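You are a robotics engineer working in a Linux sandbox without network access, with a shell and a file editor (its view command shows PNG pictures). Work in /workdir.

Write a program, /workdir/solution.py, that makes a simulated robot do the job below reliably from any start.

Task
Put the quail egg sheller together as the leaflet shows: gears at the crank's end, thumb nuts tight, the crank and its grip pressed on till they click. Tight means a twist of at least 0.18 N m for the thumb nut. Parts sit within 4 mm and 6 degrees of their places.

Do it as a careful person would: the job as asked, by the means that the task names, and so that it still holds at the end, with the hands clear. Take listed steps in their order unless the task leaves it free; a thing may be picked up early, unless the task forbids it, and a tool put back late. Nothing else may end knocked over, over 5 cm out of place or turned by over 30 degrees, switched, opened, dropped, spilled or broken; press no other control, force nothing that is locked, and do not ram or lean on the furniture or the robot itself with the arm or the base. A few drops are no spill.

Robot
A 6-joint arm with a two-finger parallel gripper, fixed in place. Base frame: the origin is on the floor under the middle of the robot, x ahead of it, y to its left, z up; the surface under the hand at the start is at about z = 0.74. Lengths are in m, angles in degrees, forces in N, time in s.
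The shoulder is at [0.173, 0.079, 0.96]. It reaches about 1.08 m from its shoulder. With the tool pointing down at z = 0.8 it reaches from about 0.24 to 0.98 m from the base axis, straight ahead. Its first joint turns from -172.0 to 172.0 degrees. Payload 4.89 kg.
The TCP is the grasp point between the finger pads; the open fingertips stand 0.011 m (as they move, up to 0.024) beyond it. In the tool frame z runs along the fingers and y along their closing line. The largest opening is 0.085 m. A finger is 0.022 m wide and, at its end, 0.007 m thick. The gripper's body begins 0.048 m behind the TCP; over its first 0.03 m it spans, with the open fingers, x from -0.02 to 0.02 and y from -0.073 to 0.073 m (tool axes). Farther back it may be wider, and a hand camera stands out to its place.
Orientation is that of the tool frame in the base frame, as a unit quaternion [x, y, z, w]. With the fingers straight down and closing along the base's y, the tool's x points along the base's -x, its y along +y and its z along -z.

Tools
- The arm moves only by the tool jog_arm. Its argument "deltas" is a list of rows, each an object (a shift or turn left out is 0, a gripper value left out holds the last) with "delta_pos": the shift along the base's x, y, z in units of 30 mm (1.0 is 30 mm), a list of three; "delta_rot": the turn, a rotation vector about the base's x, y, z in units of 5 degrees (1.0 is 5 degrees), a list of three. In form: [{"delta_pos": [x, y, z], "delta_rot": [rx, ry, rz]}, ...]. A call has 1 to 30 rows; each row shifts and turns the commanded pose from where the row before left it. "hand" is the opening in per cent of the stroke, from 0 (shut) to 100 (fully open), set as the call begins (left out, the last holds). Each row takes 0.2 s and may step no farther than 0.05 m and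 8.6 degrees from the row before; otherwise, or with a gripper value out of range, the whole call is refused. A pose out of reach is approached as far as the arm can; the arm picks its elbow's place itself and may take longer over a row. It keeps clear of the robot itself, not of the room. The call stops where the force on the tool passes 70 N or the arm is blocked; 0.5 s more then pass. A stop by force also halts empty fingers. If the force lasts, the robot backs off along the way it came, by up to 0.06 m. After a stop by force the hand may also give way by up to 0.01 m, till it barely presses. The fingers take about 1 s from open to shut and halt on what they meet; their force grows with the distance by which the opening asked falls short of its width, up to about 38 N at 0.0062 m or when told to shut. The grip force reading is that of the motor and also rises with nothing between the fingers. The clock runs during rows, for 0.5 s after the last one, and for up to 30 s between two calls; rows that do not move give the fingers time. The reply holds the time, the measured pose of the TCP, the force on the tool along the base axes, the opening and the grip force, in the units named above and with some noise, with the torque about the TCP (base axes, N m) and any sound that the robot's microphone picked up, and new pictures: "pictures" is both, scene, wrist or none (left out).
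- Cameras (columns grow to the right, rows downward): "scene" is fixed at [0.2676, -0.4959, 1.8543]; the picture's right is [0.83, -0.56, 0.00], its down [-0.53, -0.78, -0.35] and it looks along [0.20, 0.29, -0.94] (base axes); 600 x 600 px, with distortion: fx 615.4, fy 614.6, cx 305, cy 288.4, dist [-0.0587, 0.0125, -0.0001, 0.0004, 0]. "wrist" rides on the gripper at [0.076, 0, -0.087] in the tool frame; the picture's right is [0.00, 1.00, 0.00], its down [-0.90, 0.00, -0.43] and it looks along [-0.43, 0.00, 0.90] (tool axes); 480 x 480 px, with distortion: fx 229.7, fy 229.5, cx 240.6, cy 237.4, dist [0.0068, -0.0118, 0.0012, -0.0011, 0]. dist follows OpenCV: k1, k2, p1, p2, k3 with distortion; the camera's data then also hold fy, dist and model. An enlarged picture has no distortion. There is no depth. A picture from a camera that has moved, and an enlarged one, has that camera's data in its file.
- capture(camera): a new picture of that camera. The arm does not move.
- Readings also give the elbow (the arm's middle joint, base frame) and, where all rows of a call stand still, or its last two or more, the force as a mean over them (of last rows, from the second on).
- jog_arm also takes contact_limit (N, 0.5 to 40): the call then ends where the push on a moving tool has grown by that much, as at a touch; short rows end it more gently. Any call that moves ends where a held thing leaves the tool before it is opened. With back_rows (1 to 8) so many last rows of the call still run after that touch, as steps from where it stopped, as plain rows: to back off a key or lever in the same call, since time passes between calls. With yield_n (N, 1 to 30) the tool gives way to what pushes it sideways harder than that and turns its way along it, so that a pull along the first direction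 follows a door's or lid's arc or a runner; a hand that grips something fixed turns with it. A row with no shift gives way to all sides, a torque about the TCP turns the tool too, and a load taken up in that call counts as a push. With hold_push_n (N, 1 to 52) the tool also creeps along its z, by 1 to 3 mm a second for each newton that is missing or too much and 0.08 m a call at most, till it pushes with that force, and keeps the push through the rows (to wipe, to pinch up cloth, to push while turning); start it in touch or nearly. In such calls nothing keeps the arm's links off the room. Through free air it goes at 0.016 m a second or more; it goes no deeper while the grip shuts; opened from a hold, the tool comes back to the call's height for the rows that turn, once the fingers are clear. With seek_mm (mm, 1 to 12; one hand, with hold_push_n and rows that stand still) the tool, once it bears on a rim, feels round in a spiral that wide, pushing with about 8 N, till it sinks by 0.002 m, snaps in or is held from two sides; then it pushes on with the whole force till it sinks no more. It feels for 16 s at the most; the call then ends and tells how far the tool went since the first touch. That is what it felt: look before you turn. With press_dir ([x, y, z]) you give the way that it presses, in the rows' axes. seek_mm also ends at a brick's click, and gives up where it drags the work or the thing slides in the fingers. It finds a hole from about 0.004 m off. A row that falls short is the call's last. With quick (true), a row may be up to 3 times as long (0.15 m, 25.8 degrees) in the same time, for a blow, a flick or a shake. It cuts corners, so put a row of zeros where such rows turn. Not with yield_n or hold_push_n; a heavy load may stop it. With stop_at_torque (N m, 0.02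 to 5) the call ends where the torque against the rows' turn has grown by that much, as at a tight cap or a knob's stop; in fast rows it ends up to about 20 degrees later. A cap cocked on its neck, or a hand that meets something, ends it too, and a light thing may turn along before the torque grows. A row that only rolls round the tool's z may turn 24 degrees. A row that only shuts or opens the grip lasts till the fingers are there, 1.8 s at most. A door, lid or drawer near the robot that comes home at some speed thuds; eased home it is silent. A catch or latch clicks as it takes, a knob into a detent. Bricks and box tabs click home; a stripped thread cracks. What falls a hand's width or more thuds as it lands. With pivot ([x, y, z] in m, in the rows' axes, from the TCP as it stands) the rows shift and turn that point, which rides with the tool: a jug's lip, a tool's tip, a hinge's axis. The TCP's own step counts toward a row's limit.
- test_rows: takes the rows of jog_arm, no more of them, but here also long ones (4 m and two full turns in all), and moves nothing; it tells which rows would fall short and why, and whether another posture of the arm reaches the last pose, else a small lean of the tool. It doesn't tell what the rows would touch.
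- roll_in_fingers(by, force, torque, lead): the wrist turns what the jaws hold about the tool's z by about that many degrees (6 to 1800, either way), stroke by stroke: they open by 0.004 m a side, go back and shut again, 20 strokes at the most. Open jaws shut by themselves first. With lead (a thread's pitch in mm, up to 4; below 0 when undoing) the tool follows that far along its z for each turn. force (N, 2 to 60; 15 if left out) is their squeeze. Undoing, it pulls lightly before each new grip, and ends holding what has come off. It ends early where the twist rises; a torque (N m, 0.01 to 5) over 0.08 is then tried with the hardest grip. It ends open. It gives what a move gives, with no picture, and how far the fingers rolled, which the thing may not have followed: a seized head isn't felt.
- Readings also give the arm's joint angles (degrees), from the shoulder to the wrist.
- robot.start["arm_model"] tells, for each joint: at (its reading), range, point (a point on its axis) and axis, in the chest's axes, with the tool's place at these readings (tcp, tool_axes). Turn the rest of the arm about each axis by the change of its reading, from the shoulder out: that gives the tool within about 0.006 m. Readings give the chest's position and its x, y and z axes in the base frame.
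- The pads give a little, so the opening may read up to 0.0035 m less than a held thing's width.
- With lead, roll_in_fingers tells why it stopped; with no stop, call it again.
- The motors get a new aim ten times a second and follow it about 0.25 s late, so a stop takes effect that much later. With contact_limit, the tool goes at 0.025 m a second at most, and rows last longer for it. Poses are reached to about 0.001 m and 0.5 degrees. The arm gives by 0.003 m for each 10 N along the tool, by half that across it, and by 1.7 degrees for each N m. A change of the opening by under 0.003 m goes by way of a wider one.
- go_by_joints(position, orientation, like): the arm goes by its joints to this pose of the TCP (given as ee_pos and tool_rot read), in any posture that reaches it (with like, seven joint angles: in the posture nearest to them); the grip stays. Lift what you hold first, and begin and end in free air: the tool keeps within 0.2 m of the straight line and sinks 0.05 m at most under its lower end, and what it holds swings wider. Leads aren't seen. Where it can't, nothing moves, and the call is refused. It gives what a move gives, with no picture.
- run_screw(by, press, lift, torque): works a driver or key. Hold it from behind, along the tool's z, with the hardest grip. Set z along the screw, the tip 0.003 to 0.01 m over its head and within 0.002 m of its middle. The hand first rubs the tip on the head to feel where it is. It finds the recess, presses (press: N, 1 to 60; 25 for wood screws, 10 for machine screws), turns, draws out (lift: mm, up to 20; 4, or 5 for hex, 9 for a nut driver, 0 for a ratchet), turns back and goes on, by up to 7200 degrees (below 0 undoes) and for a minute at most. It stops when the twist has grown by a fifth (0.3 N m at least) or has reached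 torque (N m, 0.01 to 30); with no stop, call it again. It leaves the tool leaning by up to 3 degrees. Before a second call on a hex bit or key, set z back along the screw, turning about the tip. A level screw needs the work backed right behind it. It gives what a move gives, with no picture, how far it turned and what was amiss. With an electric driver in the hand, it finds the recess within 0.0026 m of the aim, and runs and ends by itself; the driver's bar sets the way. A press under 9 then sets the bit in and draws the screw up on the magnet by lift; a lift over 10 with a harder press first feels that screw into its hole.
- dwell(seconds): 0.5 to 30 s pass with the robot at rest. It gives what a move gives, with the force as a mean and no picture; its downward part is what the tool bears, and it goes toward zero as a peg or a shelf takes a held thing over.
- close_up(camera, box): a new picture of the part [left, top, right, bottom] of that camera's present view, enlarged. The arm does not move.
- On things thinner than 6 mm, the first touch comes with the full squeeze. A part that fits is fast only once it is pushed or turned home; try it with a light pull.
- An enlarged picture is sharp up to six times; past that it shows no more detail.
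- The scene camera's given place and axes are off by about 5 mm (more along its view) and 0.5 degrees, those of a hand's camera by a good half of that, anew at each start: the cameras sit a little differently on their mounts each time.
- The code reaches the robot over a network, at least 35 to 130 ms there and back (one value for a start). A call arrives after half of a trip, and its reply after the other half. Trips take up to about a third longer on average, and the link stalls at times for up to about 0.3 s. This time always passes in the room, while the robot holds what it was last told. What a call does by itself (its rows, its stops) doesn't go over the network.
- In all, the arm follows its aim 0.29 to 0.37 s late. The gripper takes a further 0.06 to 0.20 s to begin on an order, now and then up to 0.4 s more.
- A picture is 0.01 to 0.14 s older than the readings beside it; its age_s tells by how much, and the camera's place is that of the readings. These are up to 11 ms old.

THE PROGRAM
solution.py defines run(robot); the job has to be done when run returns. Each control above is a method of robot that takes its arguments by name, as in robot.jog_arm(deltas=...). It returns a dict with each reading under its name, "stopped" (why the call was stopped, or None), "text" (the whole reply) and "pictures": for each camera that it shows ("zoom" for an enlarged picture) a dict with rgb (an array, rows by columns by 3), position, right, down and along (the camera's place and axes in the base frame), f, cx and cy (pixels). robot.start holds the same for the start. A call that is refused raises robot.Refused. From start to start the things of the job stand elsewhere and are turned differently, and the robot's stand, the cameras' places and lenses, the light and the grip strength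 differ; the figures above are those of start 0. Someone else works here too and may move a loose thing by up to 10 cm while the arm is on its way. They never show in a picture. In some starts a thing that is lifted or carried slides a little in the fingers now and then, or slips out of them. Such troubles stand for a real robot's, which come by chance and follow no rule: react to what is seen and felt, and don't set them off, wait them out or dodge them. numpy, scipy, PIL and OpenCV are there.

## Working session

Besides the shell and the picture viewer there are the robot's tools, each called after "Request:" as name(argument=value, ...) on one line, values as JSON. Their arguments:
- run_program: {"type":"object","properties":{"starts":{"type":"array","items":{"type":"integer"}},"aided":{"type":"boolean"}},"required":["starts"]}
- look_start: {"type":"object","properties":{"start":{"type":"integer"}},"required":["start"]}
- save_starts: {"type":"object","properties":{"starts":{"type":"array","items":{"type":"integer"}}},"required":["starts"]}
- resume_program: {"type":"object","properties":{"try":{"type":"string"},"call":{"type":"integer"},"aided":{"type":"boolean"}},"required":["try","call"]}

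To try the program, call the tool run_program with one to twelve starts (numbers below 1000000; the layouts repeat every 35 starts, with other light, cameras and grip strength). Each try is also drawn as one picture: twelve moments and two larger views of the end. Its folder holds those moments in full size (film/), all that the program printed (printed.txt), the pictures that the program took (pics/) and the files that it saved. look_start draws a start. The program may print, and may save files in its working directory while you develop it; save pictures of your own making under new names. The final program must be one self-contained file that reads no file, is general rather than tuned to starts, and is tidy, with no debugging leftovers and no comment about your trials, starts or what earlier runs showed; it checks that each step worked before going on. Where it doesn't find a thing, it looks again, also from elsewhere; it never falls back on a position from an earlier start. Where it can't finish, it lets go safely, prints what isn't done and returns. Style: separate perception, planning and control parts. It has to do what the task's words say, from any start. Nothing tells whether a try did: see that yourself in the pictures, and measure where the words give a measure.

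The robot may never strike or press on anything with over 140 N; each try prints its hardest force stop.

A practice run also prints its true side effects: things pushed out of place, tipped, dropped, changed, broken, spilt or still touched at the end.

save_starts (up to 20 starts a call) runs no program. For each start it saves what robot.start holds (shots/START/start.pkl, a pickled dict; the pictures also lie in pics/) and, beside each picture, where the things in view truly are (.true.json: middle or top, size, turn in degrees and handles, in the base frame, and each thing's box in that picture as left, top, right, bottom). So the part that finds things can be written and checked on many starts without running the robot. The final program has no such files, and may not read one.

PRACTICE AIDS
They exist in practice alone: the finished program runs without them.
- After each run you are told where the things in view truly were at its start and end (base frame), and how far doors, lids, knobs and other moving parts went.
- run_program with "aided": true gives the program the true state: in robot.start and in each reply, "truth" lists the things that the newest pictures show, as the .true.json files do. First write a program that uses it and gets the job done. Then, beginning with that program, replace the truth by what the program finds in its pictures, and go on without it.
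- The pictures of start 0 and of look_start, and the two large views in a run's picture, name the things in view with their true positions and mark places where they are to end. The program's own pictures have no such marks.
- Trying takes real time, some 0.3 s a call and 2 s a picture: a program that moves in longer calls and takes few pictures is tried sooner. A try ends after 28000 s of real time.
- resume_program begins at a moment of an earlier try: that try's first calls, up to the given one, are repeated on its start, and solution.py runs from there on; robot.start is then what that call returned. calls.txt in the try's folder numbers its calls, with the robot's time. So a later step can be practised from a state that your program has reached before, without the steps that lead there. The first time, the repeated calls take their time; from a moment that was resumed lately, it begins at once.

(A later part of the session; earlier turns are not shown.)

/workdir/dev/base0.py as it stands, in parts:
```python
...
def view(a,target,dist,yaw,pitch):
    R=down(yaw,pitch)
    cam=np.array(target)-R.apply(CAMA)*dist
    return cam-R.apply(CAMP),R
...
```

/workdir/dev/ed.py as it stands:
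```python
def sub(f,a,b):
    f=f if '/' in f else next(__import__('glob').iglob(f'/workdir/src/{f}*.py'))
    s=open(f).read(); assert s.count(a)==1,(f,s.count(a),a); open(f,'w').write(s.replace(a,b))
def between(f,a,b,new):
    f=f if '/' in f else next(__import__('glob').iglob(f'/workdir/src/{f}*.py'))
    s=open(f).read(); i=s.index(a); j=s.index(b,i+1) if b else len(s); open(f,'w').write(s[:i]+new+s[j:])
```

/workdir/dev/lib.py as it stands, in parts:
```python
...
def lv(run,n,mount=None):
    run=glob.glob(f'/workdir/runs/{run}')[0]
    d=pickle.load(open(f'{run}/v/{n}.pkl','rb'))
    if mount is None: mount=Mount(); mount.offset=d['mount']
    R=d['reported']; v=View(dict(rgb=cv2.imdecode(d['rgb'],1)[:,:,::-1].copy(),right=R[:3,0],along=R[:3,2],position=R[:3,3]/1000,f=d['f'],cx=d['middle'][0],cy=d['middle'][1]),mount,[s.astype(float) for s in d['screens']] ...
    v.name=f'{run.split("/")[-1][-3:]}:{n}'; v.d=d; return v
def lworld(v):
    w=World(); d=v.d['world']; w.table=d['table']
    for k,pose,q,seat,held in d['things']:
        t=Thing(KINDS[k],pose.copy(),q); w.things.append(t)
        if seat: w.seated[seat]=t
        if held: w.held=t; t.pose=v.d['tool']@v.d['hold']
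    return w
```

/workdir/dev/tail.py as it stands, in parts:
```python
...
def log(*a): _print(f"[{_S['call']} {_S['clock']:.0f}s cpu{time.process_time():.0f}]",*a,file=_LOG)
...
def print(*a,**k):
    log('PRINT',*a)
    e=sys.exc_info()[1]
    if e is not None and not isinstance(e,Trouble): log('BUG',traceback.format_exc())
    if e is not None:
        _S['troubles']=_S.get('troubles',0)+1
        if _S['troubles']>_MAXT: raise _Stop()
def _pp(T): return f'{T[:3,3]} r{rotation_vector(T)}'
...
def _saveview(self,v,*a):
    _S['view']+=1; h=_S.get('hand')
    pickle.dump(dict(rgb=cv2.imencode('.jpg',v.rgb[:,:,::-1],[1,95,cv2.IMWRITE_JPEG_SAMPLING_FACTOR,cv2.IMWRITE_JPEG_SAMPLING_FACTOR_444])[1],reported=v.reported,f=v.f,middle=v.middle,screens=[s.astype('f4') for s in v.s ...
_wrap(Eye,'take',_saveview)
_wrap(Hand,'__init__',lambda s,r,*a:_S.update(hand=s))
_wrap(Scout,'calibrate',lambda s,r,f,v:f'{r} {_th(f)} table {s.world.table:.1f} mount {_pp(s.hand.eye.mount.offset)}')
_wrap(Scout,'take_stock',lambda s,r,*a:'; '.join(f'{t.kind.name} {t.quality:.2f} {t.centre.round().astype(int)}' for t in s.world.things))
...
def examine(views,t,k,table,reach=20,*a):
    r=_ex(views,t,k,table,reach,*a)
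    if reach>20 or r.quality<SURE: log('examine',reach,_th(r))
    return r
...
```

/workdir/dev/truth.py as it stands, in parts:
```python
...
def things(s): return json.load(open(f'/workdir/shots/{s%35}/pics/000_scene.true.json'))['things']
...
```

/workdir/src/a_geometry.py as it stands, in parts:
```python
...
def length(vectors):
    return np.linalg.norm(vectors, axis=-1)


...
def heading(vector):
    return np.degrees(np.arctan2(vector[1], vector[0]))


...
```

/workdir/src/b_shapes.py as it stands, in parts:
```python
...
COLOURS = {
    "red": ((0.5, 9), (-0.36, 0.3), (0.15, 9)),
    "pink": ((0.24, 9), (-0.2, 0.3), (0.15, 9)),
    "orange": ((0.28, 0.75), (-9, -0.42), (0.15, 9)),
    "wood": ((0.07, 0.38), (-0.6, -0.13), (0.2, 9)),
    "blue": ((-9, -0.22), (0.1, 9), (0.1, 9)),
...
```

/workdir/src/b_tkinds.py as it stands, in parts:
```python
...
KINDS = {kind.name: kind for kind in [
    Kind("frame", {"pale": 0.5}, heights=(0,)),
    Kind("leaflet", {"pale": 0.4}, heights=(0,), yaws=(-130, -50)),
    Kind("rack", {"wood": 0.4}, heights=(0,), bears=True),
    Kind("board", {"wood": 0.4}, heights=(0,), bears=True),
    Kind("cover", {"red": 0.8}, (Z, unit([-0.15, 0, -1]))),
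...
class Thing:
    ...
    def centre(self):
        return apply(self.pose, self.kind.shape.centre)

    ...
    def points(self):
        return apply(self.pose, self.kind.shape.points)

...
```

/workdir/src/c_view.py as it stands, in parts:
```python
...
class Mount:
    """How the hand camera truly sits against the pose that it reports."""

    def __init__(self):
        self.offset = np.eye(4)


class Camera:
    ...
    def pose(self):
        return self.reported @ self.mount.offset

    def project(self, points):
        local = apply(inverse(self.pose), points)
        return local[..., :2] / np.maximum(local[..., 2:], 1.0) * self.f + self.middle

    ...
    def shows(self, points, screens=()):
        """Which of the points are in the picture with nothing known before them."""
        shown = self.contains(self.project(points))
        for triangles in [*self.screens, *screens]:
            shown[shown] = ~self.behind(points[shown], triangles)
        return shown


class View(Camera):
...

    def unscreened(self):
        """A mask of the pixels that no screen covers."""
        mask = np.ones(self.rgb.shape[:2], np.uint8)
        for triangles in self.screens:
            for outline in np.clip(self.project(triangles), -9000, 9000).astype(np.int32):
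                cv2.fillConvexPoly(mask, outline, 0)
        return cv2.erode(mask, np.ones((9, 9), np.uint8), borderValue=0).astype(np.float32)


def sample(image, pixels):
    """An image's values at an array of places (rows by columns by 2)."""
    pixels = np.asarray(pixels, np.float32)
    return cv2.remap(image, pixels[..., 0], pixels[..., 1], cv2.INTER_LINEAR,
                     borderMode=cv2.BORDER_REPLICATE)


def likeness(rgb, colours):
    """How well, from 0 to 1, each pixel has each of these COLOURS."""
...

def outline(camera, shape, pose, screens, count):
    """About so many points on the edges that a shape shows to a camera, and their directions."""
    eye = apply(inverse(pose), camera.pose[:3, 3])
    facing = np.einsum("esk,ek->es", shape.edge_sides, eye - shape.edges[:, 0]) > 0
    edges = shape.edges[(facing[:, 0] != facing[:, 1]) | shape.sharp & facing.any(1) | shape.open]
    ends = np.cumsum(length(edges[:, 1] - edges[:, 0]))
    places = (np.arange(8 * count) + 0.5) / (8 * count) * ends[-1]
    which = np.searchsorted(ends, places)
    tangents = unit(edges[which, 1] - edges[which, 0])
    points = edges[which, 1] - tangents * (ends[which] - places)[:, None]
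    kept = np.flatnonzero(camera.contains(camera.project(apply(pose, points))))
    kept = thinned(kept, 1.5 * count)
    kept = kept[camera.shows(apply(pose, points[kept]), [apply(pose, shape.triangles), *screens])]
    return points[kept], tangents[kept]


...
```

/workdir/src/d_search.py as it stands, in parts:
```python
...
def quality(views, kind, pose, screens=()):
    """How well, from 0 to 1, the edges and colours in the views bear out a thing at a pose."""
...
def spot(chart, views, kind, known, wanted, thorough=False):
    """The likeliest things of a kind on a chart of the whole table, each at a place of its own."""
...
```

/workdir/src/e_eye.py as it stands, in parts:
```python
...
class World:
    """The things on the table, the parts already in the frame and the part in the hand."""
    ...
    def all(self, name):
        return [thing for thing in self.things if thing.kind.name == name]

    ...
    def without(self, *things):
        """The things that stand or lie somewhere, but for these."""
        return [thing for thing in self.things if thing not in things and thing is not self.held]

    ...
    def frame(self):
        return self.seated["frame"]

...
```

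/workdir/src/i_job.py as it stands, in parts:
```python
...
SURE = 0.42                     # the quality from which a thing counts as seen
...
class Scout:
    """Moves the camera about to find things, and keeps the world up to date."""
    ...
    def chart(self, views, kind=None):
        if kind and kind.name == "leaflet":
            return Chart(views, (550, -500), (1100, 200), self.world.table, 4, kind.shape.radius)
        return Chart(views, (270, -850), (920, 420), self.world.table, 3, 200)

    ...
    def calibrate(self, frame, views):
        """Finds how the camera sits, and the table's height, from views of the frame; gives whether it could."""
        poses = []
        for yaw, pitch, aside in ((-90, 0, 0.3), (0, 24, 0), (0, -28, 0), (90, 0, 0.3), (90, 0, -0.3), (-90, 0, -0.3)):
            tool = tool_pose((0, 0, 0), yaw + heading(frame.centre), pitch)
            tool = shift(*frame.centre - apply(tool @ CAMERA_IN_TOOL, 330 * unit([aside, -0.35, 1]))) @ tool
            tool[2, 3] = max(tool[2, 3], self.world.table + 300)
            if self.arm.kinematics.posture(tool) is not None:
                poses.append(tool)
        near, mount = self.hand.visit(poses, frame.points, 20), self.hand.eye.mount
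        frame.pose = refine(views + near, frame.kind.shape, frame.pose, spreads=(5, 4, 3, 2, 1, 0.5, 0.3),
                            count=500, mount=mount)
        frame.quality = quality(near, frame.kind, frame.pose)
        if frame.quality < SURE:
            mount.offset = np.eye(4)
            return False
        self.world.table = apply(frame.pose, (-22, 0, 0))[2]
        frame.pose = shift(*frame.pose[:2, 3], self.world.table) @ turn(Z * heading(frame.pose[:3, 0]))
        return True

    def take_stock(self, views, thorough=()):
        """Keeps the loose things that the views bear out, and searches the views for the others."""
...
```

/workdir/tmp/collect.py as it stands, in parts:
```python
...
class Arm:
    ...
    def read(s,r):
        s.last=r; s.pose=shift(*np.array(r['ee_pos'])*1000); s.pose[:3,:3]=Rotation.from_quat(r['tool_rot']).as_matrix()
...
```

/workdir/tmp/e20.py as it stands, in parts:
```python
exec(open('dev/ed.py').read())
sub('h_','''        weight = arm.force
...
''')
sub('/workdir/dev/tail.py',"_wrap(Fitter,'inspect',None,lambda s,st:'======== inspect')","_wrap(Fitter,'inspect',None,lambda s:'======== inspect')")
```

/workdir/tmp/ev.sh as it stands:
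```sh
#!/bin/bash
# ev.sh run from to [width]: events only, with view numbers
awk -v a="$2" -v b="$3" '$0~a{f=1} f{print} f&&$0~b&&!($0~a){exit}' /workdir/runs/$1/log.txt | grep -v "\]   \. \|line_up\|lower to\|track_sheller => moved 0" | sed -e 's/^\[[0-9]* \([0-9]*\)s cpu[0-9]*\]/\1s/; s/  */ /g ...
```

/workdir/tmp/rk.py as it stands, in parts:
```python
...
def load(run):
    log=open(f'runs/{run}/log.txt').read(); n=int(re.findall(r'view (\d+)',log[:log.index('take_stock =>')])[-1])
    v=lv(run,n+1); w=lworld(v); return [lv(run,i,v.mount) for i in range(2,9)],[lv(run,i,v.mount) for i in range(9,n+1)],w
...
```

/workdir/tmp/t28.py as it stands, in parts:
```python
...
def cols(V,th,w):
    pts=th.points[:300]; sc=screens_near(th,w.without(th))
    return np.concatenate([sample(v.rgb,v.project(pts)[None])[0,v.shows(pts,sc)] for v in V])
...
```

```bash
cd /workdir && cat > tmp/t29.py <<'E'
exec(open('dev/lib.py').read())
OUT=pickle.load(open('tmp/cols.pkl','rb'))
def lg(c): r,g,b=(c.astype(float)+6).T; return np.column_stack([np.log(r/g),np.log(b/g),c.max(1)/255])
def cast(c):
    c=c[(c.max(1)<245)&(c.max(1)>70)]; return np.median(lg(c),0)
C={r:cast(R[0][2]) for r,R in OUT.items() if R}
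A=np.array(list(C.values())); print(A.mean(0),A.std(0),A.min(0),A.max(0)); print(C['023_start203']); nom=np.median(A,0); print('nom',nom.round(3).tolist())
def bal(c,r,k=1):
    g=np.exp(-k*(C[r]-nom)); return np.clip((c+6.)*[g[0],1,g[1]]-6,0,255)
def painted(k,c): kind=KINDS[k]; return min(s.mean()/kind.paint[col] for col,s in likeness(c,kind.paint).items())
if __name__=='__main__':
  for k in KINDS:
    for tag in ('over','near','sits'):
        L=[(r,c) for r,R in OUT.items() for t,kk,c,q in R if (t==tag or tag=='near' and t=='false' and q>0.36 and r.endswith('203')) and kk==k and len(c)>15 and q>0.36]
        if not L: continue
        s=f'{k:8s}{tag} n{len(L):4d}'
        for kk in (0,1):
            P=np.array([painted(k,bal(c,r,kk)) for r,c in L]); M=np.array([np.median(lg(bal(c,r,kk)),0) for r,c in L])
            s+=f' | {np.percentile(P,[0,2,10,50])} m{np.median(M,0)[:2]} sd{M.std(0)[:2].round(3).tolist()}'
        print(s)
E
python tmp/t29.py
```

```text
[ 0.06 -0.12  0.63] [0.04 0.03 0.06] [-0.02 -0.23  0.48] [ 0.17 -0.04  0.74]
[ 0.17 -0.22  0.71]
nom [0.063, -0.125, 0.629]
frame   over n  96 | [1.04 1.66 1.84 1.94] m[ 0.06 -0.13] sd[0.035, 0.032] | [1.89 1.89 1.91 1.95] m[ 0.06 -0.13] sd[0.005, 0.007]
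leaflet over n  94 | [1.88 2.26 2.29 2.33] m[ 0.04 -0.04] sd[0.033, 0.032] | [2.22 2.28 2.3  2.34] m[ 0.04 -0.04] sd[0.008, 0.009]
rack    over n  95 | [1.76 2.01 2.08 2.23] m[ 0.19 -0.29] sd[0.036, 0.035] | [1.99 2.05 2.13 2.28] m[ 0.19 -0.3 ] sd[0.011, 0.012]
rack    near n  13 | [1.75 1.9  2.37 2.45] m[ 0.18 -0.32] sd[0.041, 0.043] | [2.28 2.32 2.45 2.47] m[ 0.19 -0.31] sd[0.008, 0.01]
board   over n  96 | [1.72 2.03 2.22 2.29] m[ 0.17 -0.3 ] sd[0.035, 0.037] | [2.1  2.2  2.26 2.32] m[ 0.18 -0.3 ] sd[0.008, 0.014]
cover   over n  96 | [0.86 1.09 1.11 1.13] m[ 1.01 -0.15] sd[0.043, 0.04] | [1.06 1.1  1.11 1.13] m[ 1.01 -0.15] sd[0.022, 0.017]
cover   near n  97 | [1.   1.04 1.08 1.14] m[ 0.95 -0.12] sd[0.066, 0.038] | [1.01 1.07 1.1  1.14] m[ 0.96 -0.12] sd[0.057, 0.017]
cover   sits n  92 | [0.97 1.   1.03 1.11] m[ 0.86 -0.1 ] sd[0.05, 0.036] | [1.01 1.02 1.06 1.11] m[ 0.86 -0.09] sd[0.027, 0.011]
pane    over n 189 | [0.72 0.96 2.   3.11] m[-0.12  0.01] sd[0.046, 0.035] | [0.89 1.84 2.62 3.14] m[-0.14  0.01] sd[0.031, 0.018]
pane    near n 234 | [0.02 0.85 1.48 2.65] m[-0.1  -0.01] sd[0.057, 0.042] | [0.39 1.82 2.1  2.58] m[-0.09 -0.02] sd[0.038, 0.027]
pane    sits n 183 | [0.9  1.27 1.9  2.91] m[-0.11  0.01] sd[0.043, 0.031] | [1.29 2.13 2.43 2.92] m[-0.12  0.01] sd[0.025, 0.01]
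roller  over n 191 | [0.73 0.77 0.9  1.08] m[ 0.42 -0.58] sd[0.037, 0.043] | [0.74 0.78 0.89 1.09] m[ 0.42 -0.58] sd[0.015, 0.026]
roller  near n 196 | [0.88 0.94 1.   1.19] m[ 0.43 -0.59] sd[0.035, 0.04] | [0.91 0.93 1.   1.2 ] m[ 0.43 -0.6 ] sd[0.013, 0.018]
roller  sits n 189 | [0.87 0.95 1.03 1.08] m[ 0.43 -0.58] sd[0.036, 0.042] | [1.   1.02 1.05 1.08] m[ 0.43 -0.58] sd[0.009, 0.021]
spiral  over n  94 | [0.87 1.11 1.24 1.55] m[ 0.06 -0.06] sd[0.032, 0.028] | [0.86 1.27 1.34 1.59] m[ 0.07 -0.07] sd[0.012, 0.014]
spiral  near n  99 | [0.65 0.94 1.23 1.48] m[ 0.06 -0.07] sd[0.034, 0.031] | [1.23 1.28 1.35 1.49] m[ 0.06 -0.07] sd[0.012, 0.015]
spiral  sits n  94 | [0.67 1.15 1.5  1.6 ] m[ 0.05 -0.06] sd[0.037, 0.032] | [1.46 1.52 1.55 1.61] m[ 0.05 -0.06] sd[0.007, 0.008]
pan     over n  92 | [0.77 1.09 1.25 1.56] m[ 0.04 -0.02] sd[0.044, 0.042] | [1.13 1.26 1.39 1.52] m[ 0.03 -0.02] sd[0.021, 0.028]
pan     near n 118 | [1.43 1.49 1.53 1.6 ] m[0.01 0.  ] sd[0.034, 0.032] | [1.49 1.51 1.57 1.61] m[0.01 0.01] sd[0.009, 0.014]
pan     sits n  95 | [1.6  1.63 1.65 1.66] m[0.01 0.  ] sd[0.035, 0.033] | [1.63 1.64 1.65 1.66] m[0.02 0.  ] sd[0.006, 0.01]
catcher over n  94 | [0.58 0.62 0.8  0.98] m[-0.34  0.21] sd[0.062, 0.04] | [0.6  0.74 0.85 1.  ] m[-0.35  0.22] sd[0.045, 0.023]
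catcher near n 112 | [0.75 0.81 0.89 0.99] m[-0.43  0.26] sd[0.05, 0.034] | [0.82 0.86 0.91 1.  ] m[-0.44  0.26] sd[0.032, 0.017]
catcher sits n 131 | [0.8  0.85 0.89 0.97] m[-0.39  0.23] sd[0.044, 0.031] | [0.89 0.91 0.93 0.98] m[-0.39  0.23] sd[0.022, 0.012]
stopper over n  96 | [1.   1.04 1.1  1.14] m[ 0.94 -0.1 ] sd[0.098, 0.042] | [0.88 1.05 1.1  1.15] m[ 0.94 -0.11] sd[0.092, 0.03]
stopper near n 104 | [0.99 1.02 1.07 1.17] m[ 0.92 -0.1 ] sd[0.076, 0.043] | [1.   1.05 1.1  1.17] m[ 0.91 -0.11] sd[0.063, 0.025]
stopper sits n 113 | [1.02 1.05 1.15 1.21] m[ 0.9 -0.1] sd[0.056, 0.037] | [1.03 1.1  1.17 1.21] m[ 0.9 -0.1] sd[0.038, 0.012]
hopper  over n  96 | [1.17 1.47 1.74 1.9 ] m[ 0.04 -0.06] sd[0.04, 0.039] | [1.52 1.56 1.83 1.91] m[ 0.04 -0.06] sd[0.014, 0.018]
hopper  near n  92 | [0.97 1.42 1.68 1.88] m[ 0.05 -0.07] sd[0.041, 0.043] | [1.4  1.47 1.71 1.88] m[ 0.04 -0.06] sd[0.017, 0.02]
hopper  sits n  88 | [0.18 0.44 1.18 1.42] m[ 0.06 -0.07] sd[0.054, 0.031] | [0.51 0.62 1.21 1.42] m[ 0.05 -0.06] sd[0.037, 0.009]
shaft   over n  95 | [1.37 1.59 1.76 2.87] m[ 0.16 -0.19] sd[0.049, 0.064] | [1.64 1.86 1.98 2.68] m[ 0.17 -0.2 ] sd[0.038, 0.055]
shaft   near n  89 | [1.36 1.49 1.75 2.08] m[ 0.18 -0.26] sd[0.043, 0.052] | [1.62 1.7  1.89 2.12] m[ 0.19 -0.27] sd[0.022, 0.042]
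shaft   sits n  88 | [1.55 1.58 1.69 2.  ] m[ 0.28 -0.03] sd[0.041, 0.037] | [1.5  1.56 1.8  1.99] m[ 0.28 -0.04] sd[0.025, 0.018]
crank   over n  89 | [0.54 0.63 0.71 0.94] m[ 0.09 -0.08] sd[0.043, 0.047] | [0.69 0.74 0.84 0.93] m[ 0.09 -0.09] sd[0.022, 0.033]
crank   near n 132 | [0.64 0.72 0.79 0.95] m[ 0.04 -0.01] sd[0.042, 0.042] | [0.67 0.75 0.83 0.96] m[ 0.04 -0.02] sd[0.024, 0.024]
crank   sits n 113 | [0.54 0.72 0.83 1.02] m[0.02 0.  ] sd[0.05, 0.037] | [0.56 0.73 0.82 1.01] m[0.03 0.01] sd[0.033, 0.013]
nut     over n 191 | [0.55 0.78 0.95 1.25] m[0.02 0.  ] sd[0.056, 0.07] | [0.83 0.87 1.05 1.26] m[0.02 0.  ] sd[0.043, 0.061]
nut     near n 245 | [0.61 0.84 1.08 1.32] m[0.02 0.02] sd[0.041, 0.041] | [0.82 0.88 1.12 1.32] m[0.02 0.02] sd[0.019, 0.02]
nut     sits n 141 | [0.82 1.05 1.13 1.24] m[0.02 0.01] sd[0.035, 0.036] | [0.83 1.1  1.14 1.23] m[0.02 0.01] sd[0.011, 0.013]
grip    over n  96 | [0.43 0.52 0.6  0.72] m[ 0.58 -0.04] sd[0.1, 0.08] | [0.45 0.53 0.6  0.72] m[ 0.6  -0.03] sd[0.093, 0.073]
grip    near n 158 | [0.77 0.81 0.87 0.96] m[ 0.77 -0.11] sd[0.075, 0.08] | [0.79 0.83 0.88 0.95] m[ 0.77 -0.11] sd[0.061, 0.077]
grip    sits n  78 | [0.81 0.85 0.98 1.07] m[ 0.87 -0.14] sd[0.066, 0.04] | [0.83 0.86 1.   1.07] m[ 0.86 -0.14] sd[0.049, 0.023]
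```

```bash
cd /workdir && cat > tmp/t30.py <<'E'
import re,glob,collections,numpy as np
np.set_printoptions(precision=2,suppress=True,linewidth=200)
Q=collections.defaultdict(list)
for f in sorted(glob.glob('runs/0[12]*/log.txt')):
    if f[5:8]<'017': continue
    for l in open(f):
        m=re.search(r'(study|look_at_held) => (?:True )?(\w+) q(\S+)',l) or re.search(r'(sits) => True (?:first |second )?(\w+) q(\S+)',l) or re.search(r'(calibrate|track_sheller) => .* (frame) q(\S+)',l)
        if m: Q[m[1],m[2]].append((float(m[3]),f[5:8]+f[14:-8]))
for k in sorted(Q): q=sorted(Q[k]); print(k,len(q),np.percentile([a for a,_ in q],[2,10,50]),q[:3])
E
python tmp/t30.py; grep -n "likeness\|\.rgb" src/*.py; grep -n -B3 -A14 "^COLOURS" src/*.py
```

```text
('calibrate', 'frame') 60 [0.54 0.56 0.59] [(0.53, '023210'), (0.54, '020187'), (0.54, '021187')]
('look_at_held', 'catcher') 69 [0.58 0.61 0.73] [(0.56, '019162'), (0.58, '01726'), (0.58, '01731')]
('look_at_held', 'cover') 59 [0.73 0.75 0.81] [(0.7, '01715'), (0.73, '020179'), (0.73, '021179')]
('look_at_held', 'crank') 89 [0.56 0.64 0.78] [(0.5, '01726'), (0.56, '01728'), (0.56, '01730')]
('look_at_held', 'grip') 137 [0.5  0.57 0.66] [(0.44, '021176'), (0.46, '021183'), (0.5, '01726')]
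('look_at_held', 'hopper') 66 [0.6  0.74 0.84] [(0.55, '023200'), (0.58, '01726'), (0.64, '01724')]
('look_at_held', 'nut') 105 [0.59 0.73 0.78] [(0.37, '019141'), (0.47, '019141'), (0.58, '021184')]
('look_at_held', 'pan') 77 [0.63 0.67 0.72] [(0.56, '023210'), (0.62, '023205'), (0.64, '021179')]
('look_at_held', 'pane') 144 [0.6  0.65 0.78] [(0.27, '01729'), (0.55, '01722'), (0.59, '021183')]
('look_at_held', 'roller') 120 [0.5  0.58 0.69] [(0.46, '020187'), (0.47, '021187'), (0.48, '01722')]
('look_at_held', 'shaft') 66 [0.66 0.7  0.78] [(0.65, '01715'), (0.65, '01733'), (0.67, '01722')]
('look_at_held', 'spiral') 62 [0.39 0.53 0.6 ] [(0.35, '023210'), (0.36, '019141'), (0.5, '01726')]
('look_at_held', 'stopper') 77 [0.3  0.63 0.71] [(0.29, '01726'), (0.29, '01732'), (0.3, '01724')]
('sits', 'catcher') 105 [0.7  0.74 0.84] [(0.61, '023210'), (0.68, '020188'), (0.7, '019141')]
('sits', 'cover') 59 [0.69 0.74 0.78] [(0.68, '021198'), (0.69, '021187'), (0.71, '023210')]
('sits', 'crank') 93 [0.43 0.51 0.81] [(0.37, '020187'), (0.43, '020179'), (0.43, '020179')]
('sits', 'grip') 98 [0.63 0.7  0.84] [(0.57, '021187'), (0.6, '023205'), (0.63, '019160')]
('sits', 'hopper') 61 [0.88 0.9  0.93] [(0.82, '01733'), (0.88, '0178'), (0.89, '021183')]
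('sits', 'nut') 94 [0.79 0.8  0.83] [(0.75, '019174'), (0.79, '019162'), (0.79, '020184')]
('sits', 'pan') 60 [0.61 0.63 0.67] [(0.59, '020138'), (0.61, '021193'), (0.61, '023207')]
('sits', 'pane') 116 [0.49 0.55 0.65] [(0.41, '020187'), (0.49, '01715'), (0.49, '01722')]
('sits', 'roller') 120 [0.57 0.6  0.66] [(0.55, '019160'), (0.56, '021187'), (0.57, '01722')]
('sits', 'shaft') 66 [0.73 0.76 0.79] [(0.73, '019160'), (0.73, '019174'), (0.73, '020187')]
('sits', 'spiral') 60 [0.46 0.57 0.63] [(0.38, '019141'), (0.45, '023210'), (0.51, '023203')]
('sits', 'stopper') 103 [0.6  0.63 0.77] [(0.6, '021187'), (0.6, '021198'), (0.6, '023201')]
('study', 'catcher') 76 [0.76 0.77 0.87] [(0.72, '01731'), (0.75, '01719'), (0.76, '01715')]
('study', 'cover') 60 [0.76 0.76 0.79] [(0.73, '023210'), (0.76, '019143'), (0.76, '019165')]
('study', 'crank') 108 [0.59 0.66 0.78] [(0.55, '01726'), (0.59, '01728'), (0.59, '01730')]
('study', 'grip') 134 [0.67 0.73 0.81] [(0.43, '021175'), (0.66, '021176'), (0.66, '021183')]
('study', 'hopper') 69 [0.69 0.8  0.86] [(0.64, '01730'), (0.69, '01732'), (0.69, '020184')]
('study', 'nut') 109 [0.64 0.77 0.82] [(0.5, '021184'), (0.53, '019141'), (0.62, '021176')]
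('study', 'pan') 75 [0.55 0.61 0.66] [(0.54, '021193'), (0.55, '021176'), (0.56, '021193')]
('study', 'pane') 153 [0.67 0.7  0.77] [(0.59, '021182'), (0.64, '023210'), (0.66, '01726')]
('study', 'rack') 13 [0.51 0.54 0.57] [(0.5, '01726'), (0.54, '01733'), (0.54, '023210')]
('study', 'roller') 125 [0.54 0.59 0.66] [(0.52, '020187'), (0.53, '019160'), (0.54, '019160')]
('study', 'shaft') 66 [0.51 0.67 0.81] [(0.48, '01731'), (0.5, '01719'), (0.52, '01715')]
('study', 'spiral') 62 [0.5  0.58 0.69] [(0.5, '019141'), (0.5, '023210'), (0.52, '021182')]
('study', 'stopper') 74 [0.7  0.76 0.82] [(0.66, '01726'), (0.69, '01732'), (0.71, '01730')]
('track_sheller', 'frame') 1498 [0.51 0.56 0.62] [(0.3, '01715'), (0.3, '01715'), (0.31, '01715')]
src/c_view.py:66:        self.rgb = np.asarray(picture["rgb"], np.uint8)
src/c_view.py:68:                         picture["f"], (picture["cx"], picture["cy"]), self.rgb.shape[1::-1], mount, screens)
src/c_view.py:69:        self.tones = np.sqrt(cv2.GaussianBlur(self.rgb.astype(np.float32), (0, 0), 0.8) + 12.0) * 22.0
src/c_view.py:73:        mask = np.ones(self.rgb.shape[:2], np.uint8)
src/c_view.py:87:def likeness(rgb, colours):
src/d_search.py:63:                     for image in (cv2.GaussianBlur(view.rgb, (0, 0), blur), view.unscreened()))
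src/d_search.py:73:        channels.update({colour: pooled(image) for colour, image in likeness(rgb, COLOURS).items()})
src/d_search.py:139:    colours = [sample(view.rgb, view.project(points)[None])[0, view.shows(points, screens)] for view in views]
src/d_search.py:144:                           for colour, shares in likeness(colours, kind.paint).items()])
src/b_shapes.py-114-}
src/b_shapes.py-115-
src/b_shapes.py-116-# Each colour as its ranges of log(red / green), log(blue / green) and brightness.
src/b_shapes.py:117:COLOURS = {
src/b_shapes.py-118-    "red": ((0.5, 9), (-0.36, 0.3), (0.15, 9)),
src/b_shapes.py-119-    "pink": ((0.24, 9), (-0.2, 0.3), (0.15, 9)),
src/b_shapes.py-120-    "orange": ((0.28, 0.75), (-9, -0.42), (0.15, 9)),
src/b_shapes.py-121-    "wood": ((0.07, 0.38), (-0.6, -0.13), (0.2, 9)),
src/b_shapes.py-122-    "blue": ((-9, -0.22), (0.1, 9), (0.1, 9)),
src/b_shapes.py-123-    "teal": ((-0.36, -0.05), (-0.15, 0.12), (0.15, 9)),
src/b_shapes.py-124-    "dark": ((-0.17, 0.17), (-0.2, 0.22), (-9, 0.42)),
src/b_shapes.py-125-    "pale": ((-0.1, 0.17), (-0.24, 0.16), (0.3, 9)),
src/b_shapes.py-126-    "grey": ((-0.17, 0.2), (-0.25, 0.24), (-9, 9)),
src/b_shapes.py-127-    "ground": ((-0.14, 0.36), (-0.56, 0.2), (-9, 9)),
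src/b_shapes.py-128-}
src/b_shapes.py-129-
src/b_shapes.py-130-FULL_GAP = 85.0
src/b_shapes.py-131-CAMERA_IN_TOOL = from_axes(Y, [-0.4304, 0, 0.9026], [76.3, 0, -87.0])
```

```bash
cd /workdir && cp -r src old/src_023 && python - <<'E'
exec(open('dev/ed.py').read())
sub('c_','''    """How the hand camera truly sits against the pose that it reports."""

    def __init__(self):
        self.offset = np.eye(4)
''','''    """How the hand camera truly sits against the pose that it reports, and the gains that undo its colour cast."""

    def __init__(self):
        self.reset()

    def reset(self):
        self.offset, self.gains = np.eye(4), np.ones(3, np.float32)
''')
sub('c_','''    def unscreened(self):''','''    def colours(self, points, screens=()):
        """The colours of those of the points that the picture shows."""
        return sample(self.rgb, self.project(points)[None])[0, self.shows(points, screens)] * self.mount.gains

    def unscreened(self):''')
sub('c_','''def outline(camera''','''def balance_white(views, frame, mount):
    """Sets the camera's gains so that the frame shows in its own colour."""
    colours = np.concatenate([view.colours(frame.points[:300]) for view in views])
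    colours = colours[(colours.min(1) > 50) & (colours.max(1) < 245)]
    if len(colours) > 50:
        mount.gains *= np.clip(CREAM / np.median(colours / colours[:, 1:2], axis=0), 0.8, 1.25)


def outline(camera''')
sub('d_','likeness(rgb, COLOURS).items()})','likeness(rgb * view.mount.gains, COLOURS).items()})')
sub('d_','''    colours = [sample(view.rgb, view.project(points)[None])[0, view.shows(points, screens)] for view in views]
    colours = np.concatenate(colours)
''','''    colours = np.concatenate([view.colours(points, screens) for view in views])
''')
sub('b_s','''# Each colour as its ranges''','''CREAM = (1.068, 1.0, 0.878)     # the frame's red, green and blue in a usual light
# Each colour as its ranges''')
sub('i_','''        frame.quality = quality(near, frame.kind, frame.pose)
        if frame.quality < SURE:
            mount.offset = np.eye(4)
''','''        balance_white(near, frame, mount)
        frame.quality = quality(near, frame.kind, frame.pose)
        if frame.quality < SURE:
            mount.reset()
''')
sub('i_','''"""Finds how the camera sits, and the table's height, from views of the frame; gives whether it could."""''','''"""Finds the camera's mount and cast, and the table's height, by the frame; gives whether it could."""''')
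sub('dev/tail.py','mount=v.mount.offset,','mount=v.mount.offset,gains=v.mount.gains,')
sub('dev/tail.py',"mount {_pp(s.hand.eye.mount.offset)}')","mount {_pp(s.hand.eye.mount.offset)} gains {s.hand.eye.mount.gains*100}')")
sub('dev/lib.py',"mount.offset=d['mount']","mount.offset=d['mount']; mount.gains=d.get('gains',mount.gains)")
E
cat > tmp/t31.py <<'E'
import os; os.environ['OPENBLAS_NUM_THREADS']='1'
exec(open('dev/lib.py').read()); cv2.setNumThreads(1)
import re,types
for run in sys.argv[1:]:
    n=0
    for l in open(f'runs/{run}/log.txt'):
        if 'take => view' in l: n=int(l.split()[-1])
        if 'calibrate => True' in l: break
    nxt=lv(run,n+1); w0=lworld(nxt); m=nxt.mount
    V=[lv(run,i,m) for i in range(9,n+1)]; O=[lv(run,i,m) for i in range(2,9)]
    balance_white(V,w0.frame,m); w=World(); w.table=w0.table; w.things=[w0.frame]; w.seated={'frame':w0.frame}
    sc=Scout(types.SimpleNamespace(arm=None,world=w)); sc.take_stock(O)
    s=f'{run} gains {m.gains} n {len(w.things)}/{len(w0.things)}: '
    for t in w.things[1:]:
        o=min(w0.all(t.kind.name),key=lambda o:length(o.centre-t.centre),default=None); d=length(o.centre-t.centre) if o else 999
        s+=f'{t.kind.name[:4]} {o and o.quality*100 or 0:.0f}>{t.quality*100:.0f}'+(f'(!{d:.0f} {t.centre.round()})' if d>8 else '')+' '
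    print(s,flush=True)
    if run.endswith('203'):
        w=lworld(lv(run,65)); P=w.all('pane')
        for ns,th in (((65,66,67),P[1]),((71,72,73),P[1]),((140,141,142),P[0]),((146,147,148),P[0])):
            f=examine([lv(run,i,m) for i in ns],th,w.without(th),w.table); print(f.quality,f.centre)
E
timeout 570 python tmp/t31.py 023_start{203,210,200,201,202,204,205} > tmp/a.txt 2>&1 & timeout 570 python tmp/t31.py 023_start{206,207,208,209,234} 020_start187 019_start141 > tmp/b.txt 2>&1; wait; cat tmp/a.txt tmp/b.txt;  awk 'length>120' src/*.py
```

```text
023_start203 gains [0.89 1.   1.1 ] n 19/19: leaf 69>68 rack 55>55 boar 70>70 cove 81>81 pane 69>80 pane 61>60 roll 69>68 roll 66>64 spir 55>55 pan 48>51 catc 66>84 stop 78>78 hopp 81>81 shaf 68>68 cran 51>68 nut 77>83 nut 81>81 grip 85>81 
0.7678653222051632 [735.21 170.31 789.86]
0.7979389276792553 [735.2  170.32 789.65]
0.7978763763411074 [703.21 170.34 790.22]
0.7963797791522941 [703.18 170.31 790.13]
023_start210 gains [1.1  1.   0.95] n 19/19: leaf 49>49 rack 51>51 boar 58>62 cove 74>74 pane 73>73 pane 61>60 roll 60>59 roll 58>57 spir 43>64 pan 57>56 catc 51>50 stop 61>59 hopp 81>81 shaf 63>62 cran 59>59 nut 75>75 nut 65>64 grip 55>54 
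023_start200 gains [0.94 1.   1.  ] n 19/19: leaf 64>65 rack 55>55 boar 60>60 cove 81>81 pane 72>72 pane 53>53 roll 66>64 roll 63>63 spir 63>63 pan 63>63 catc 68>69 stop 69>69 hopp 84>84 shaf 64>65 cran 55>66 nut 77>87 nut 72>73 grip 60>53 
023_start201 gains [0.99 1.   1.  ] n 19/19: leaf 60>60 rack 59>59 boar 64>64 cove 81>81 pane 78>78 pane 65>65 roll 72>72 roll 69>69 spir 68>67 pan 44>44 catc 64>64 stop 73>73 hopp 88>88 shaf 66>66 cran 64>64 nut 85>85 nut 82>82 grip 78>80 
023_start202 gains [0.97 1.   1.02] n 19/19: leaf 61>61 rack 50>49 boar 67>67 cove 76>76 pane 68>68 pane 50>51 roll 59>59 roll 58>57 spir 67>67 pan 69>70 catc 67>70 stop 69>68 hopp 81>81 shaf 56>56 cran 63>67 nut 82>87 nut 83>83 grip 59>57 
023_start204 gains [1.01 1.   0.98] n 19/19: leaf 58>58 rack 52>52 boar 63>63 cove 80>80 pane 74>74 pane 66>65 roll 58>58 roll 49>49 spir 68>68 pan 42>42 catc 75>74 stop 68>68 hopp 84>84 shaf 63>63 cran 66>67 nut 83>83 nut 83>83 grip 70>71 
023_start205 gains [1.06 1.   0.97] n 19/19: leaf 60>62 rack 52>51 boar 64>65 cove 73>72 pane 66>66 pane 50>49 roll 60>60 roll 49>50 spir 68>68 pan 70>69 catc 75>75 stop 73>73 hopp 86>85 shaf 58>58 cran 30>55(!26 [ 566. -492.  762.]) nut 79>78 nut 76>76 grip 65>74 
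023_start206 gains [0.98 1.   1.  ] n 19/19: leaf 63>64 rack 55>55 boar 67>67 cove 80>80 pane 78>77 pane 66>66 roll 72>72 roll 61>58 spir 70>70 pan 40>65 catc 75>80 stop 80>80 hopp 83>83 shaf 68>68 cran 70>71 nut 85>85 nut 84>84 grip 76>75 
023_start207 gains [0.96 1.   1.03] n 19/19: leaf 57>56 rack 48>48 boar 69>69 cove 80>80 pane 74>73 pane 67>66 roll 50>50 roll 45>44 spir 69>69 pan 51>42 catc 67>72 stop 71>71 hopp 75>75 shaf 64>65 cran 57>64 nut 81>81 nut 72>73 grip 76>77 
023_start208 gains [1.   1.   1.01] n 19/19: leaf 61>63 rack 49>49 boar 68>69 cove 78>78 pane 77>77 pane 65>66 roll 68>67 roll 61>62 spir 66>63 pan 36>31 catc 77>77 stop 75>75 hopp 85>85 shaf 70>70 cran 69>69 nut 78>78 nut 44>44 grip 71>72 
023_start209 gains [1.09 1.   0.95] n 19/19: leaf 57>58 rack 49>49 boar 57>57 cove 77>76 pane 65>65 pane 50>50 roll 61>64 roll 54>62 spir 48>63(!9 [575.  81. 772.]) pan 59>61 catc 66>67 stop 68>68 hopp 80>80 shaf 58>58 cran 26>28(!22 [ 494. -546.  756.]) nut 78>78 nut 69>69 grip 53>56 
023_start234 gains [1.03 1.   0.96] n 19/19: leaf 62>61 rack 58>58 boar 64>64 cove 80>79 pane 76>75 pane 65>65 roll 59>58 roll 47>48 spir 68>69 pan 39>38 catc 70>70 stop 74>74 hopp 83>83 shaf 69>69 cran 72>72 nut 85>85 nut 83>83 grip 72>72 
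020_start187 gains [1.02 1.   0.97] n 19/19: leaf 52>51 rack 52>52 boar 57>57 cove 73>74 pane 67>67 pane 47>46 roll 58>58 roll 52>54 spir 65>71 pan 55>55 catc 52>52 stop 69>69 hopp 74>74 shaf 63>62 cran 48>48 nut 71>72 nut 71>71 grip 53>54 
019_start141 gains [0.93 1.   1.12] n 19/19: leaf 54>53 rack 52>52 boar 71>71 cove 70>75 pane 77>77 pane 61>60 roll 65>64 roll 62>57 spir 57>68 pan 72>73 catc 67>84 stop 76>76 hopp 82>83 shaf 72>71 cran 52>67 nut 78>83 nut 80>80 grip 71>69 
```

```bash
cd /workdir && tmp/ev.sh 023_start206 "======== crank" "======== stopper" 190; echo; tmp/ev.sh 023_start209 "======== first pane" "======== second pane" 190
```

```text
v 1222s do ======== crank
v173 1231s study True crank q0.83 c[442.6 -475. 762.8] yaw 134.8 up[0. 0. 57.3]
v173 1231s to_seat width 21.6 gcost 0.0 [454.2 -486.7 777.4] lean[-0. 0.] yaw -45 open 40 rise 0 cost 1.8 -> [368.7 -84.3 889.5] lean[0.2 0.] yaw 1 open 34 rise 0 cost 1.6
v174 1246s PRINT crank: it has slipped out of the fingers
v183 1275s examine 130 crank q0.63 c[462.3 -491.2 762.6] yaw 125.2 up[0. -0. 57.3]
v186 1293s study True crank q0.83 c[462.5 -490.7 762.6] yaw 124.7 up[-0. 0. 57.3]
v189 1303s sits True shaft q0.83 off [0.1 0.3 0.1] r[-0.1 -0. -0.]
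v189 1303s to_seat width 21.6 gcost 1.2 [471.9 -504.3 780.2] lean[-0. 0.] yaw -55 open 40 rise 0 cost 1.5 -> [368.8 -84.4 892.3] lean[0.1 0.] yaw 1 open 34 rise 0 cost 1.6
v190 1316s PRINT crank: it has slipped out of the fingers
v199 1348s examine 130 crank q0.70 c[465.5 -493.9 762.8] yaw 124.0 up[0. -0. 57.3]
v202 1363s study True crank q0.82 c[465.5 -493.9 762.6] yaw 124.0 up[0. 0. 57.3]
v205 1373s sits True shaft q0.77 off [-0. 0.6 -0.1] r[-0. -0. -0.]
v205 1373s to_seat width 21.6 gcost 0.0 [474.7 -507.6 777.2] lean[-0. 0.] yaw -56 open 40 rise 0 cost 1.9 -> [369. -84.5 889.1] lean[0. 0.] yaw 1 open 34 rise 0 cost 1.6
v206 1388s PRINT crank: it has slipped out of the fingers
v225 1435s take_stock frame 0.72 [497 -114 800]; leaflet 0.63 [817 -145 873]; rack 0.55 [545 209 759]; board 0.67 [548 -425 756]; cover 0.80 [465 -115 848]; pane 0.57 [475 -71 795]; pane 0.6
v228 1473s examine 20 crank q0.29 c[341.4 189.1 754.6] yaw -90.9 up[-12.4 55.6 6.]
v231 1482s examine 130 crank q0.30 c[342. 242.5 755.2] yaw 91.5 up[-12.4 -55.3 8.4]
v234 1498s examine 20 crank q0.30 c[342. 237. 756.] yaw 90.6 up[-16.4 -54.7 5.4]
v234 1498s study False crank q0.30 c[342. 242.5 755.2] yaw 91.5 up[-12.4 -55.3 8.4]
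v247 1526s take_stock frame 0.71 [497 -114 800]; leaflet 0.63 [817 -145 873]; rack 0.55 [545 209 759]; board 0.67 [548 -425 756]; cover 0.80 [465 -115 848]; pane 0.57 [475 -71 794]; pane 0.6
v250 1557s study True crank q0.62 c[501. -374.9 759.1] yaw -165.0 up[-5.9 57. 0.]
v253 1566s sits True shaft q0.82 off [-0. 0.2 0.5] r[-0.1 0.1 0.]
v253 1566s to_seat None
v253 1566s to_free_place width 54.6 gcost 2.0 [500.7 -380.6 776.] lean[1.6 -5.7] yaw -75 open 73 rise 0 cost 1.8 -> [516.8 -375. 772.8] lean[0. 52.] yaw -0 open 67 rise 0 cost 25.3
v254 1582s put_down [516.8 -375. 772.8] lean[0. 52.] yaw -0 open 67 rise 0 cost 25.3
v255 1588s look_at_held crank q0.79 change [-0.1 0.5 -0.] r[-0.3 -0.1 -0.]
v255 1595s lower True crank calls 2 off [0.1 0.7 -0.7]
v258 1607s study True crank q0.75 c[510.3 -374.5 762.8] yaw -92.3 up[0. 0. 57.3]
v258 1607s to_seat width 21.6 gcost 0.0 [510.9 -358. 777.4] lean[-0. -0.] yaw -92 open 40 rise 0 cost 2.1 -> [368.7 -84.4 889.6] lean[0.1 -0.1] yaw -179 open 34 rise 0 cost 2.3
v262 1631s look_at_held crank q0.78 change [-0.2 -0.2 -0.1] r[-0.3 0. 0.5]
v262 1638s lower True crank calls 2 off [-0. -0.2 4.9]
v265 1657s sits True crank q0.85 off [0.5 0.4 0.1] r[0. 0.2 -0.2]
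v265 1657s do ======== stopper

v 459s do ======== first pane
v82 469s study True pane q0.73 c[723. 79.2 790.] yaw -90.2 up[-0. 0. 57.3]
v82 469s to_seat width 3 gcost 0.0 [723. 79.2 841.1] lean[0. -0.] yaw 90 open 21 rise 0 cost 1.9 -> [693. -191.7 844.9] lean[0. -0.] yaw -91 open 15 rise 0 cost 1.7
v86 497s look_at_held pane q0.66 change [-0. 0.1 -0.] r[-0. -0. 0.1]
v86 556s lower False pane calls 36 off [0.6 -1.6 78.8]
v86 556s PRINT first pane: it does not go in
v86 558s put_down [723. 79.2 841.1] lean[0. -0.] yaw 90 open 21 rise 0 cost 1.9
v87 566s look_at_held pane q0.82 change [1.3 -0.1 -0.] r[-0. -0. -0.1]
v87 580s lower True pane calls 3 off [-0.2 0. 1.8]
v96 607s study True pane q0.77 c[722.9 78.6 789.8] yaw 89.8 up[-0. 0. 57.3]
v96 607s to_seat width 3 gcost 0.0 [722.9 78.6 840.9] lean[-0. 0.] yaw 90 open 21 rise 0 cost 1.9 -> [693.1 -191.5 844.9] lean[0. -0.] yaw -91 open 15 rise 0 cost 1.7
v100 630s look_at_held pane q0.82 change [0.3 -0.1 -0.] r[-0. -0. 0.1]
v100 652s lower True pane calls 7 off [0.1 -0.5 13.6]
v103 662s sits True first pane q0.74 off [-1.4 -0.2 0.5] r[-0.1 0.1 0.1]
v103 662s do ======== second pane
```

```bash
cd /workdir && cat > tmp/t32.py <<'E'
import os; os.environ['OPENBLAS_NUM_THREADS']='1'
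exec(open('dev/lib.py').read()); cv2.setNumThreads(1)
import re,types
for run,g in (('023_start203',(1.05,1,.95)),('023_start203',(1.1,1,.9)),('019_start141',(1.06,1,.92)),('023_start210',(.92,1,1.08))):
    m=Mount(); m.gains=np.array(g,np.float32); O=[lv(run,i,m) for i in range(2,9)]; w=World()
    sc=Scout(types.SimpleNamespace(arm=None,world=w))
    print(run,g,[(round(f.quality,2),f.centre.round(),round(heading(f.pose[:3,0]))) for f in spot(sc.chart(O),O,KINDS['frame'],[],1)[:2]],flush=True)
E
python tmp/t32.py
```

```text
023_start203 (1.05, 1, 0.95) [(np.float64(0.19), array([709., 189., 795.]), 89), (np.float64(0.18), array([709., 233., 795.]), -90)]
023_start203 (1.1, 1, 0.9) [(np.float64(0.13), array([706., 187., 795.]), 85), (np.float64(0.13), array([740., 199., 795.]), -89)]
019_start141 (1.06, 1, 0.92) [(np.float64(0.2), array([695., 201., 795.]), -86), (np.float64(0.15), array([729., 119., 795.]), 88)]
023_start210 (0.92, 1, 1.08) [(np.float64(0.13), array([503., 194., 795.]), -84), (np.float64(0.11), array([568.,  79., 795.]), 92)]
```

```bash
cd /workdir && awk '/======== crank/{f=1} f' runs/023_start206/log.txt | grep -B7 "PRINT crank" | cut -c1-260; grep -B4 "PRINT pan" runs/023_start206/log.txt | cut -c1-260
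```

```text
[473 1236s cpu142]   . jog_ 10 [  10.     4.1 -128.8] {'hand': 46.59} -> [ 453.6 -485.5  818.9] F [0.  0.1 0. ] T [0.01, -0.02, 0.03] gap 39.3 j-18.4 
[474 1236s cpu142] take => view 174
[475 1238s cpu142]   . jog_ 4 [  0.1  -0.2 -17.9] {'contact_limit': 5} -> [ 453.5 -486.5  801.7] F [-0.2 -0.1  0. ] T [-0.03, 0.01, 0.03] gap 39.3 j-18.5 
[476 1241s cpu142]   . jog_ 10 [  0.2  -0.1 -24.1] {'contact_limit': 5} -> [ 454.1 -485.5  777. ] F [ 0.4 -0.3 -0.6] T [-0.02, -0.03, -0.01] gap 39.3 j-18.0 
[477 1242s cpu142]   . jog_ 1 [0. 0. 0.] {'hand': 0.0} -> [ 454.2 -485.6  777.1] F [0.1 0.2 0.4] T [0.02, -0.01, 0.02] gap 21.3 j-18.0 
[478 1244s cpu142]   . jog_ 5 [ 0.  0. 20.] {'contact_limit': 9} -> [ 453.8 -485.9  797.7] F [-1.2  0.8 -1.2] T [0.01, 0.02, 0.02] gap 21.3 j-18.0 
[479 1246s cpu142]   . jog_ 11 [ 26.3 293.5 146.4]  -> [ 465.5 -374.1  851. ] F [0.  1.4 0.2] T [-0.07, -0.02, -0.03] gap 0.3 j-28.8 row 7: the held thing left the tool; the commanded pose is now the measured one
[479 1246s cpu142] PRINT crank: it has slipped out of the fingers
--
[511 1307s cpu164]   . jog_ 11 [ -13.  -359.9 -142.6] {'hand': 46.59} -> [ 471.5 -504.8  822.1] F [ 0.3 -0.3  0.4] T [0.02, 0.0, -0.01] gap 39.9 j-7.6 
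[512 1307s cpu164] take => view 190
[513 1309s cpu164]   . jog_ 4 [  0.1  -0.1 -18. ] {'contact_limit': 5} -> [ 472.1 -504.6  804.1] F [-0.1  0.2 -0.3] T [-0.02, -0.01, -0.04] gap 39.9 j-7.5 
[514 1312s cpu164]   . jog_ 10 [ -0.    0.1 -24. ] {'contact_limit': 5} -> [ 472.3 -504.8  779.7] F [ 0.2 -0.1 -0.3] T [0.03, -0.01, -0.01] gap 39.9 j-7.5 
[515 1313s cpu164]   . jog_ 1 [0. 0. 0.] {'hand': 0.0} -> [ 472.3 -504.7  779.8] F [0.1 0.1 0. ] T [0.02, -0.02, -0.02] gap 20.5 j-7.5 
[516 1315s cpu164]   . jog_ 5 [ 0.  0. 20.] {'contact_limit': 9} -> [ 472.4 -504.6  800.4] F [ 0.3  0.1 -0.8] T [-0.02, -0.04, -0.03] gap 15.9 j-7.5 
[517 1316s cpu164]   . jog_ 12 [  8.4 312.1 146.5]  -> [ 472.2 -504.6  800.7] F [0.1 0.3 0. ] T [-0.01, 0.0, 0.0] gap 0.2 j-7.5 row 1: the held thing left the tool; the commanded pose is now the measured one
[517 1316s cpu164] PRINT crank: it has slipped out of the fingers
--
[548 1377s cpu185]   . jog_ 15 [  68.5 -435.5 -190.5] {'hand': 46.59} -> [ 476.  -509.5  818.7] F [-0.8 -0.2  0.9] T [0.0, 0.04, 0.03] gap 40.2 j-6.8 
[549 1377s cpu185] take => view 206
[550 1379s cpu185]   . jog_ 4 [ -0.1   0.2 -17.9] {'contact_limit': 5} -> [ 474.7 -508.7  800.7] F [-0.3 -0.6 -0.3] T [-0.03, 0.05, 0.03] gap 40.2 j-6.9 
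[551 1382s cpu185]   . jog_ 10 [  0.    0.3 -23.8] {'contact_limit': 5} -> [ 474.6 -508.8  777.1] F [1.2 0.9 0.2] T [0.03, 0.02, 0.03] gap 40.2 j-6.3 
[552 1383s cpu185]   . jog_ 1 [0. 0. 0.] {'hand': 0.0} -> [ 474.6 -508.8  777.1] F [0.1 0.3 0. ] T [-0.04, 0.01, -0.01] gap 20.8 j-6.3 
[553 1385s cpu185]   . jog_ 5 [ 0.  0. 20.] {'contact_limit': 9} -> [ 474.1 -509.5  796.5] F [ 0.1  1.3 -0.9] T [0.02, -0.05, 0.02] gap 20.8 j-6.4 
[554 1388s cpu185]   . jog_ 12 [  6.3 315.9 147. ]  -> [ 477.4 -280.   903. ] F [-0.7  0.   1.6] T [-0.06, -0.02, 0.0] gap 0.1 j-34.1 row 11: the held thing left the tool; the commanded pose is now the measured one
[554 1388s cpu185] PRINT crank: it has slipped out of the fingers
[65 141s cpu50]   . jog_ 5 [ 0.  0. 20.] {'contact_limit': 9} -> [562.  209.  803.2] F [ 0.   0.1 -1.2] T [-0.01, 0.02, -0.01] gap 3.0 j-77.5 
[66 145s cpu50]   . jog_ 16 [ -89.  -185.2  127.3]  -> [472.9  23.3 931.1] F [ 0.4  0.4 -0.6] T [0.02, 0.01, 0.0] gap 3.0 j-16.7 
[67 145s cpu50] take => view 29
[68 148s cpu50]   . jog_ 7 [  58.8 -219.    -0. ]  -> [ 532.6 -195.2  931.9] F [ 0.4 -0.5  0.4] T [0.0, 0.01, 0.01] gap 0.0 j-38.7 row 7: the held thing left the tool; the commanded pose is now the measured one
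[68 148s cpu50] PRINT pan: it has slipped out of the fingers
```

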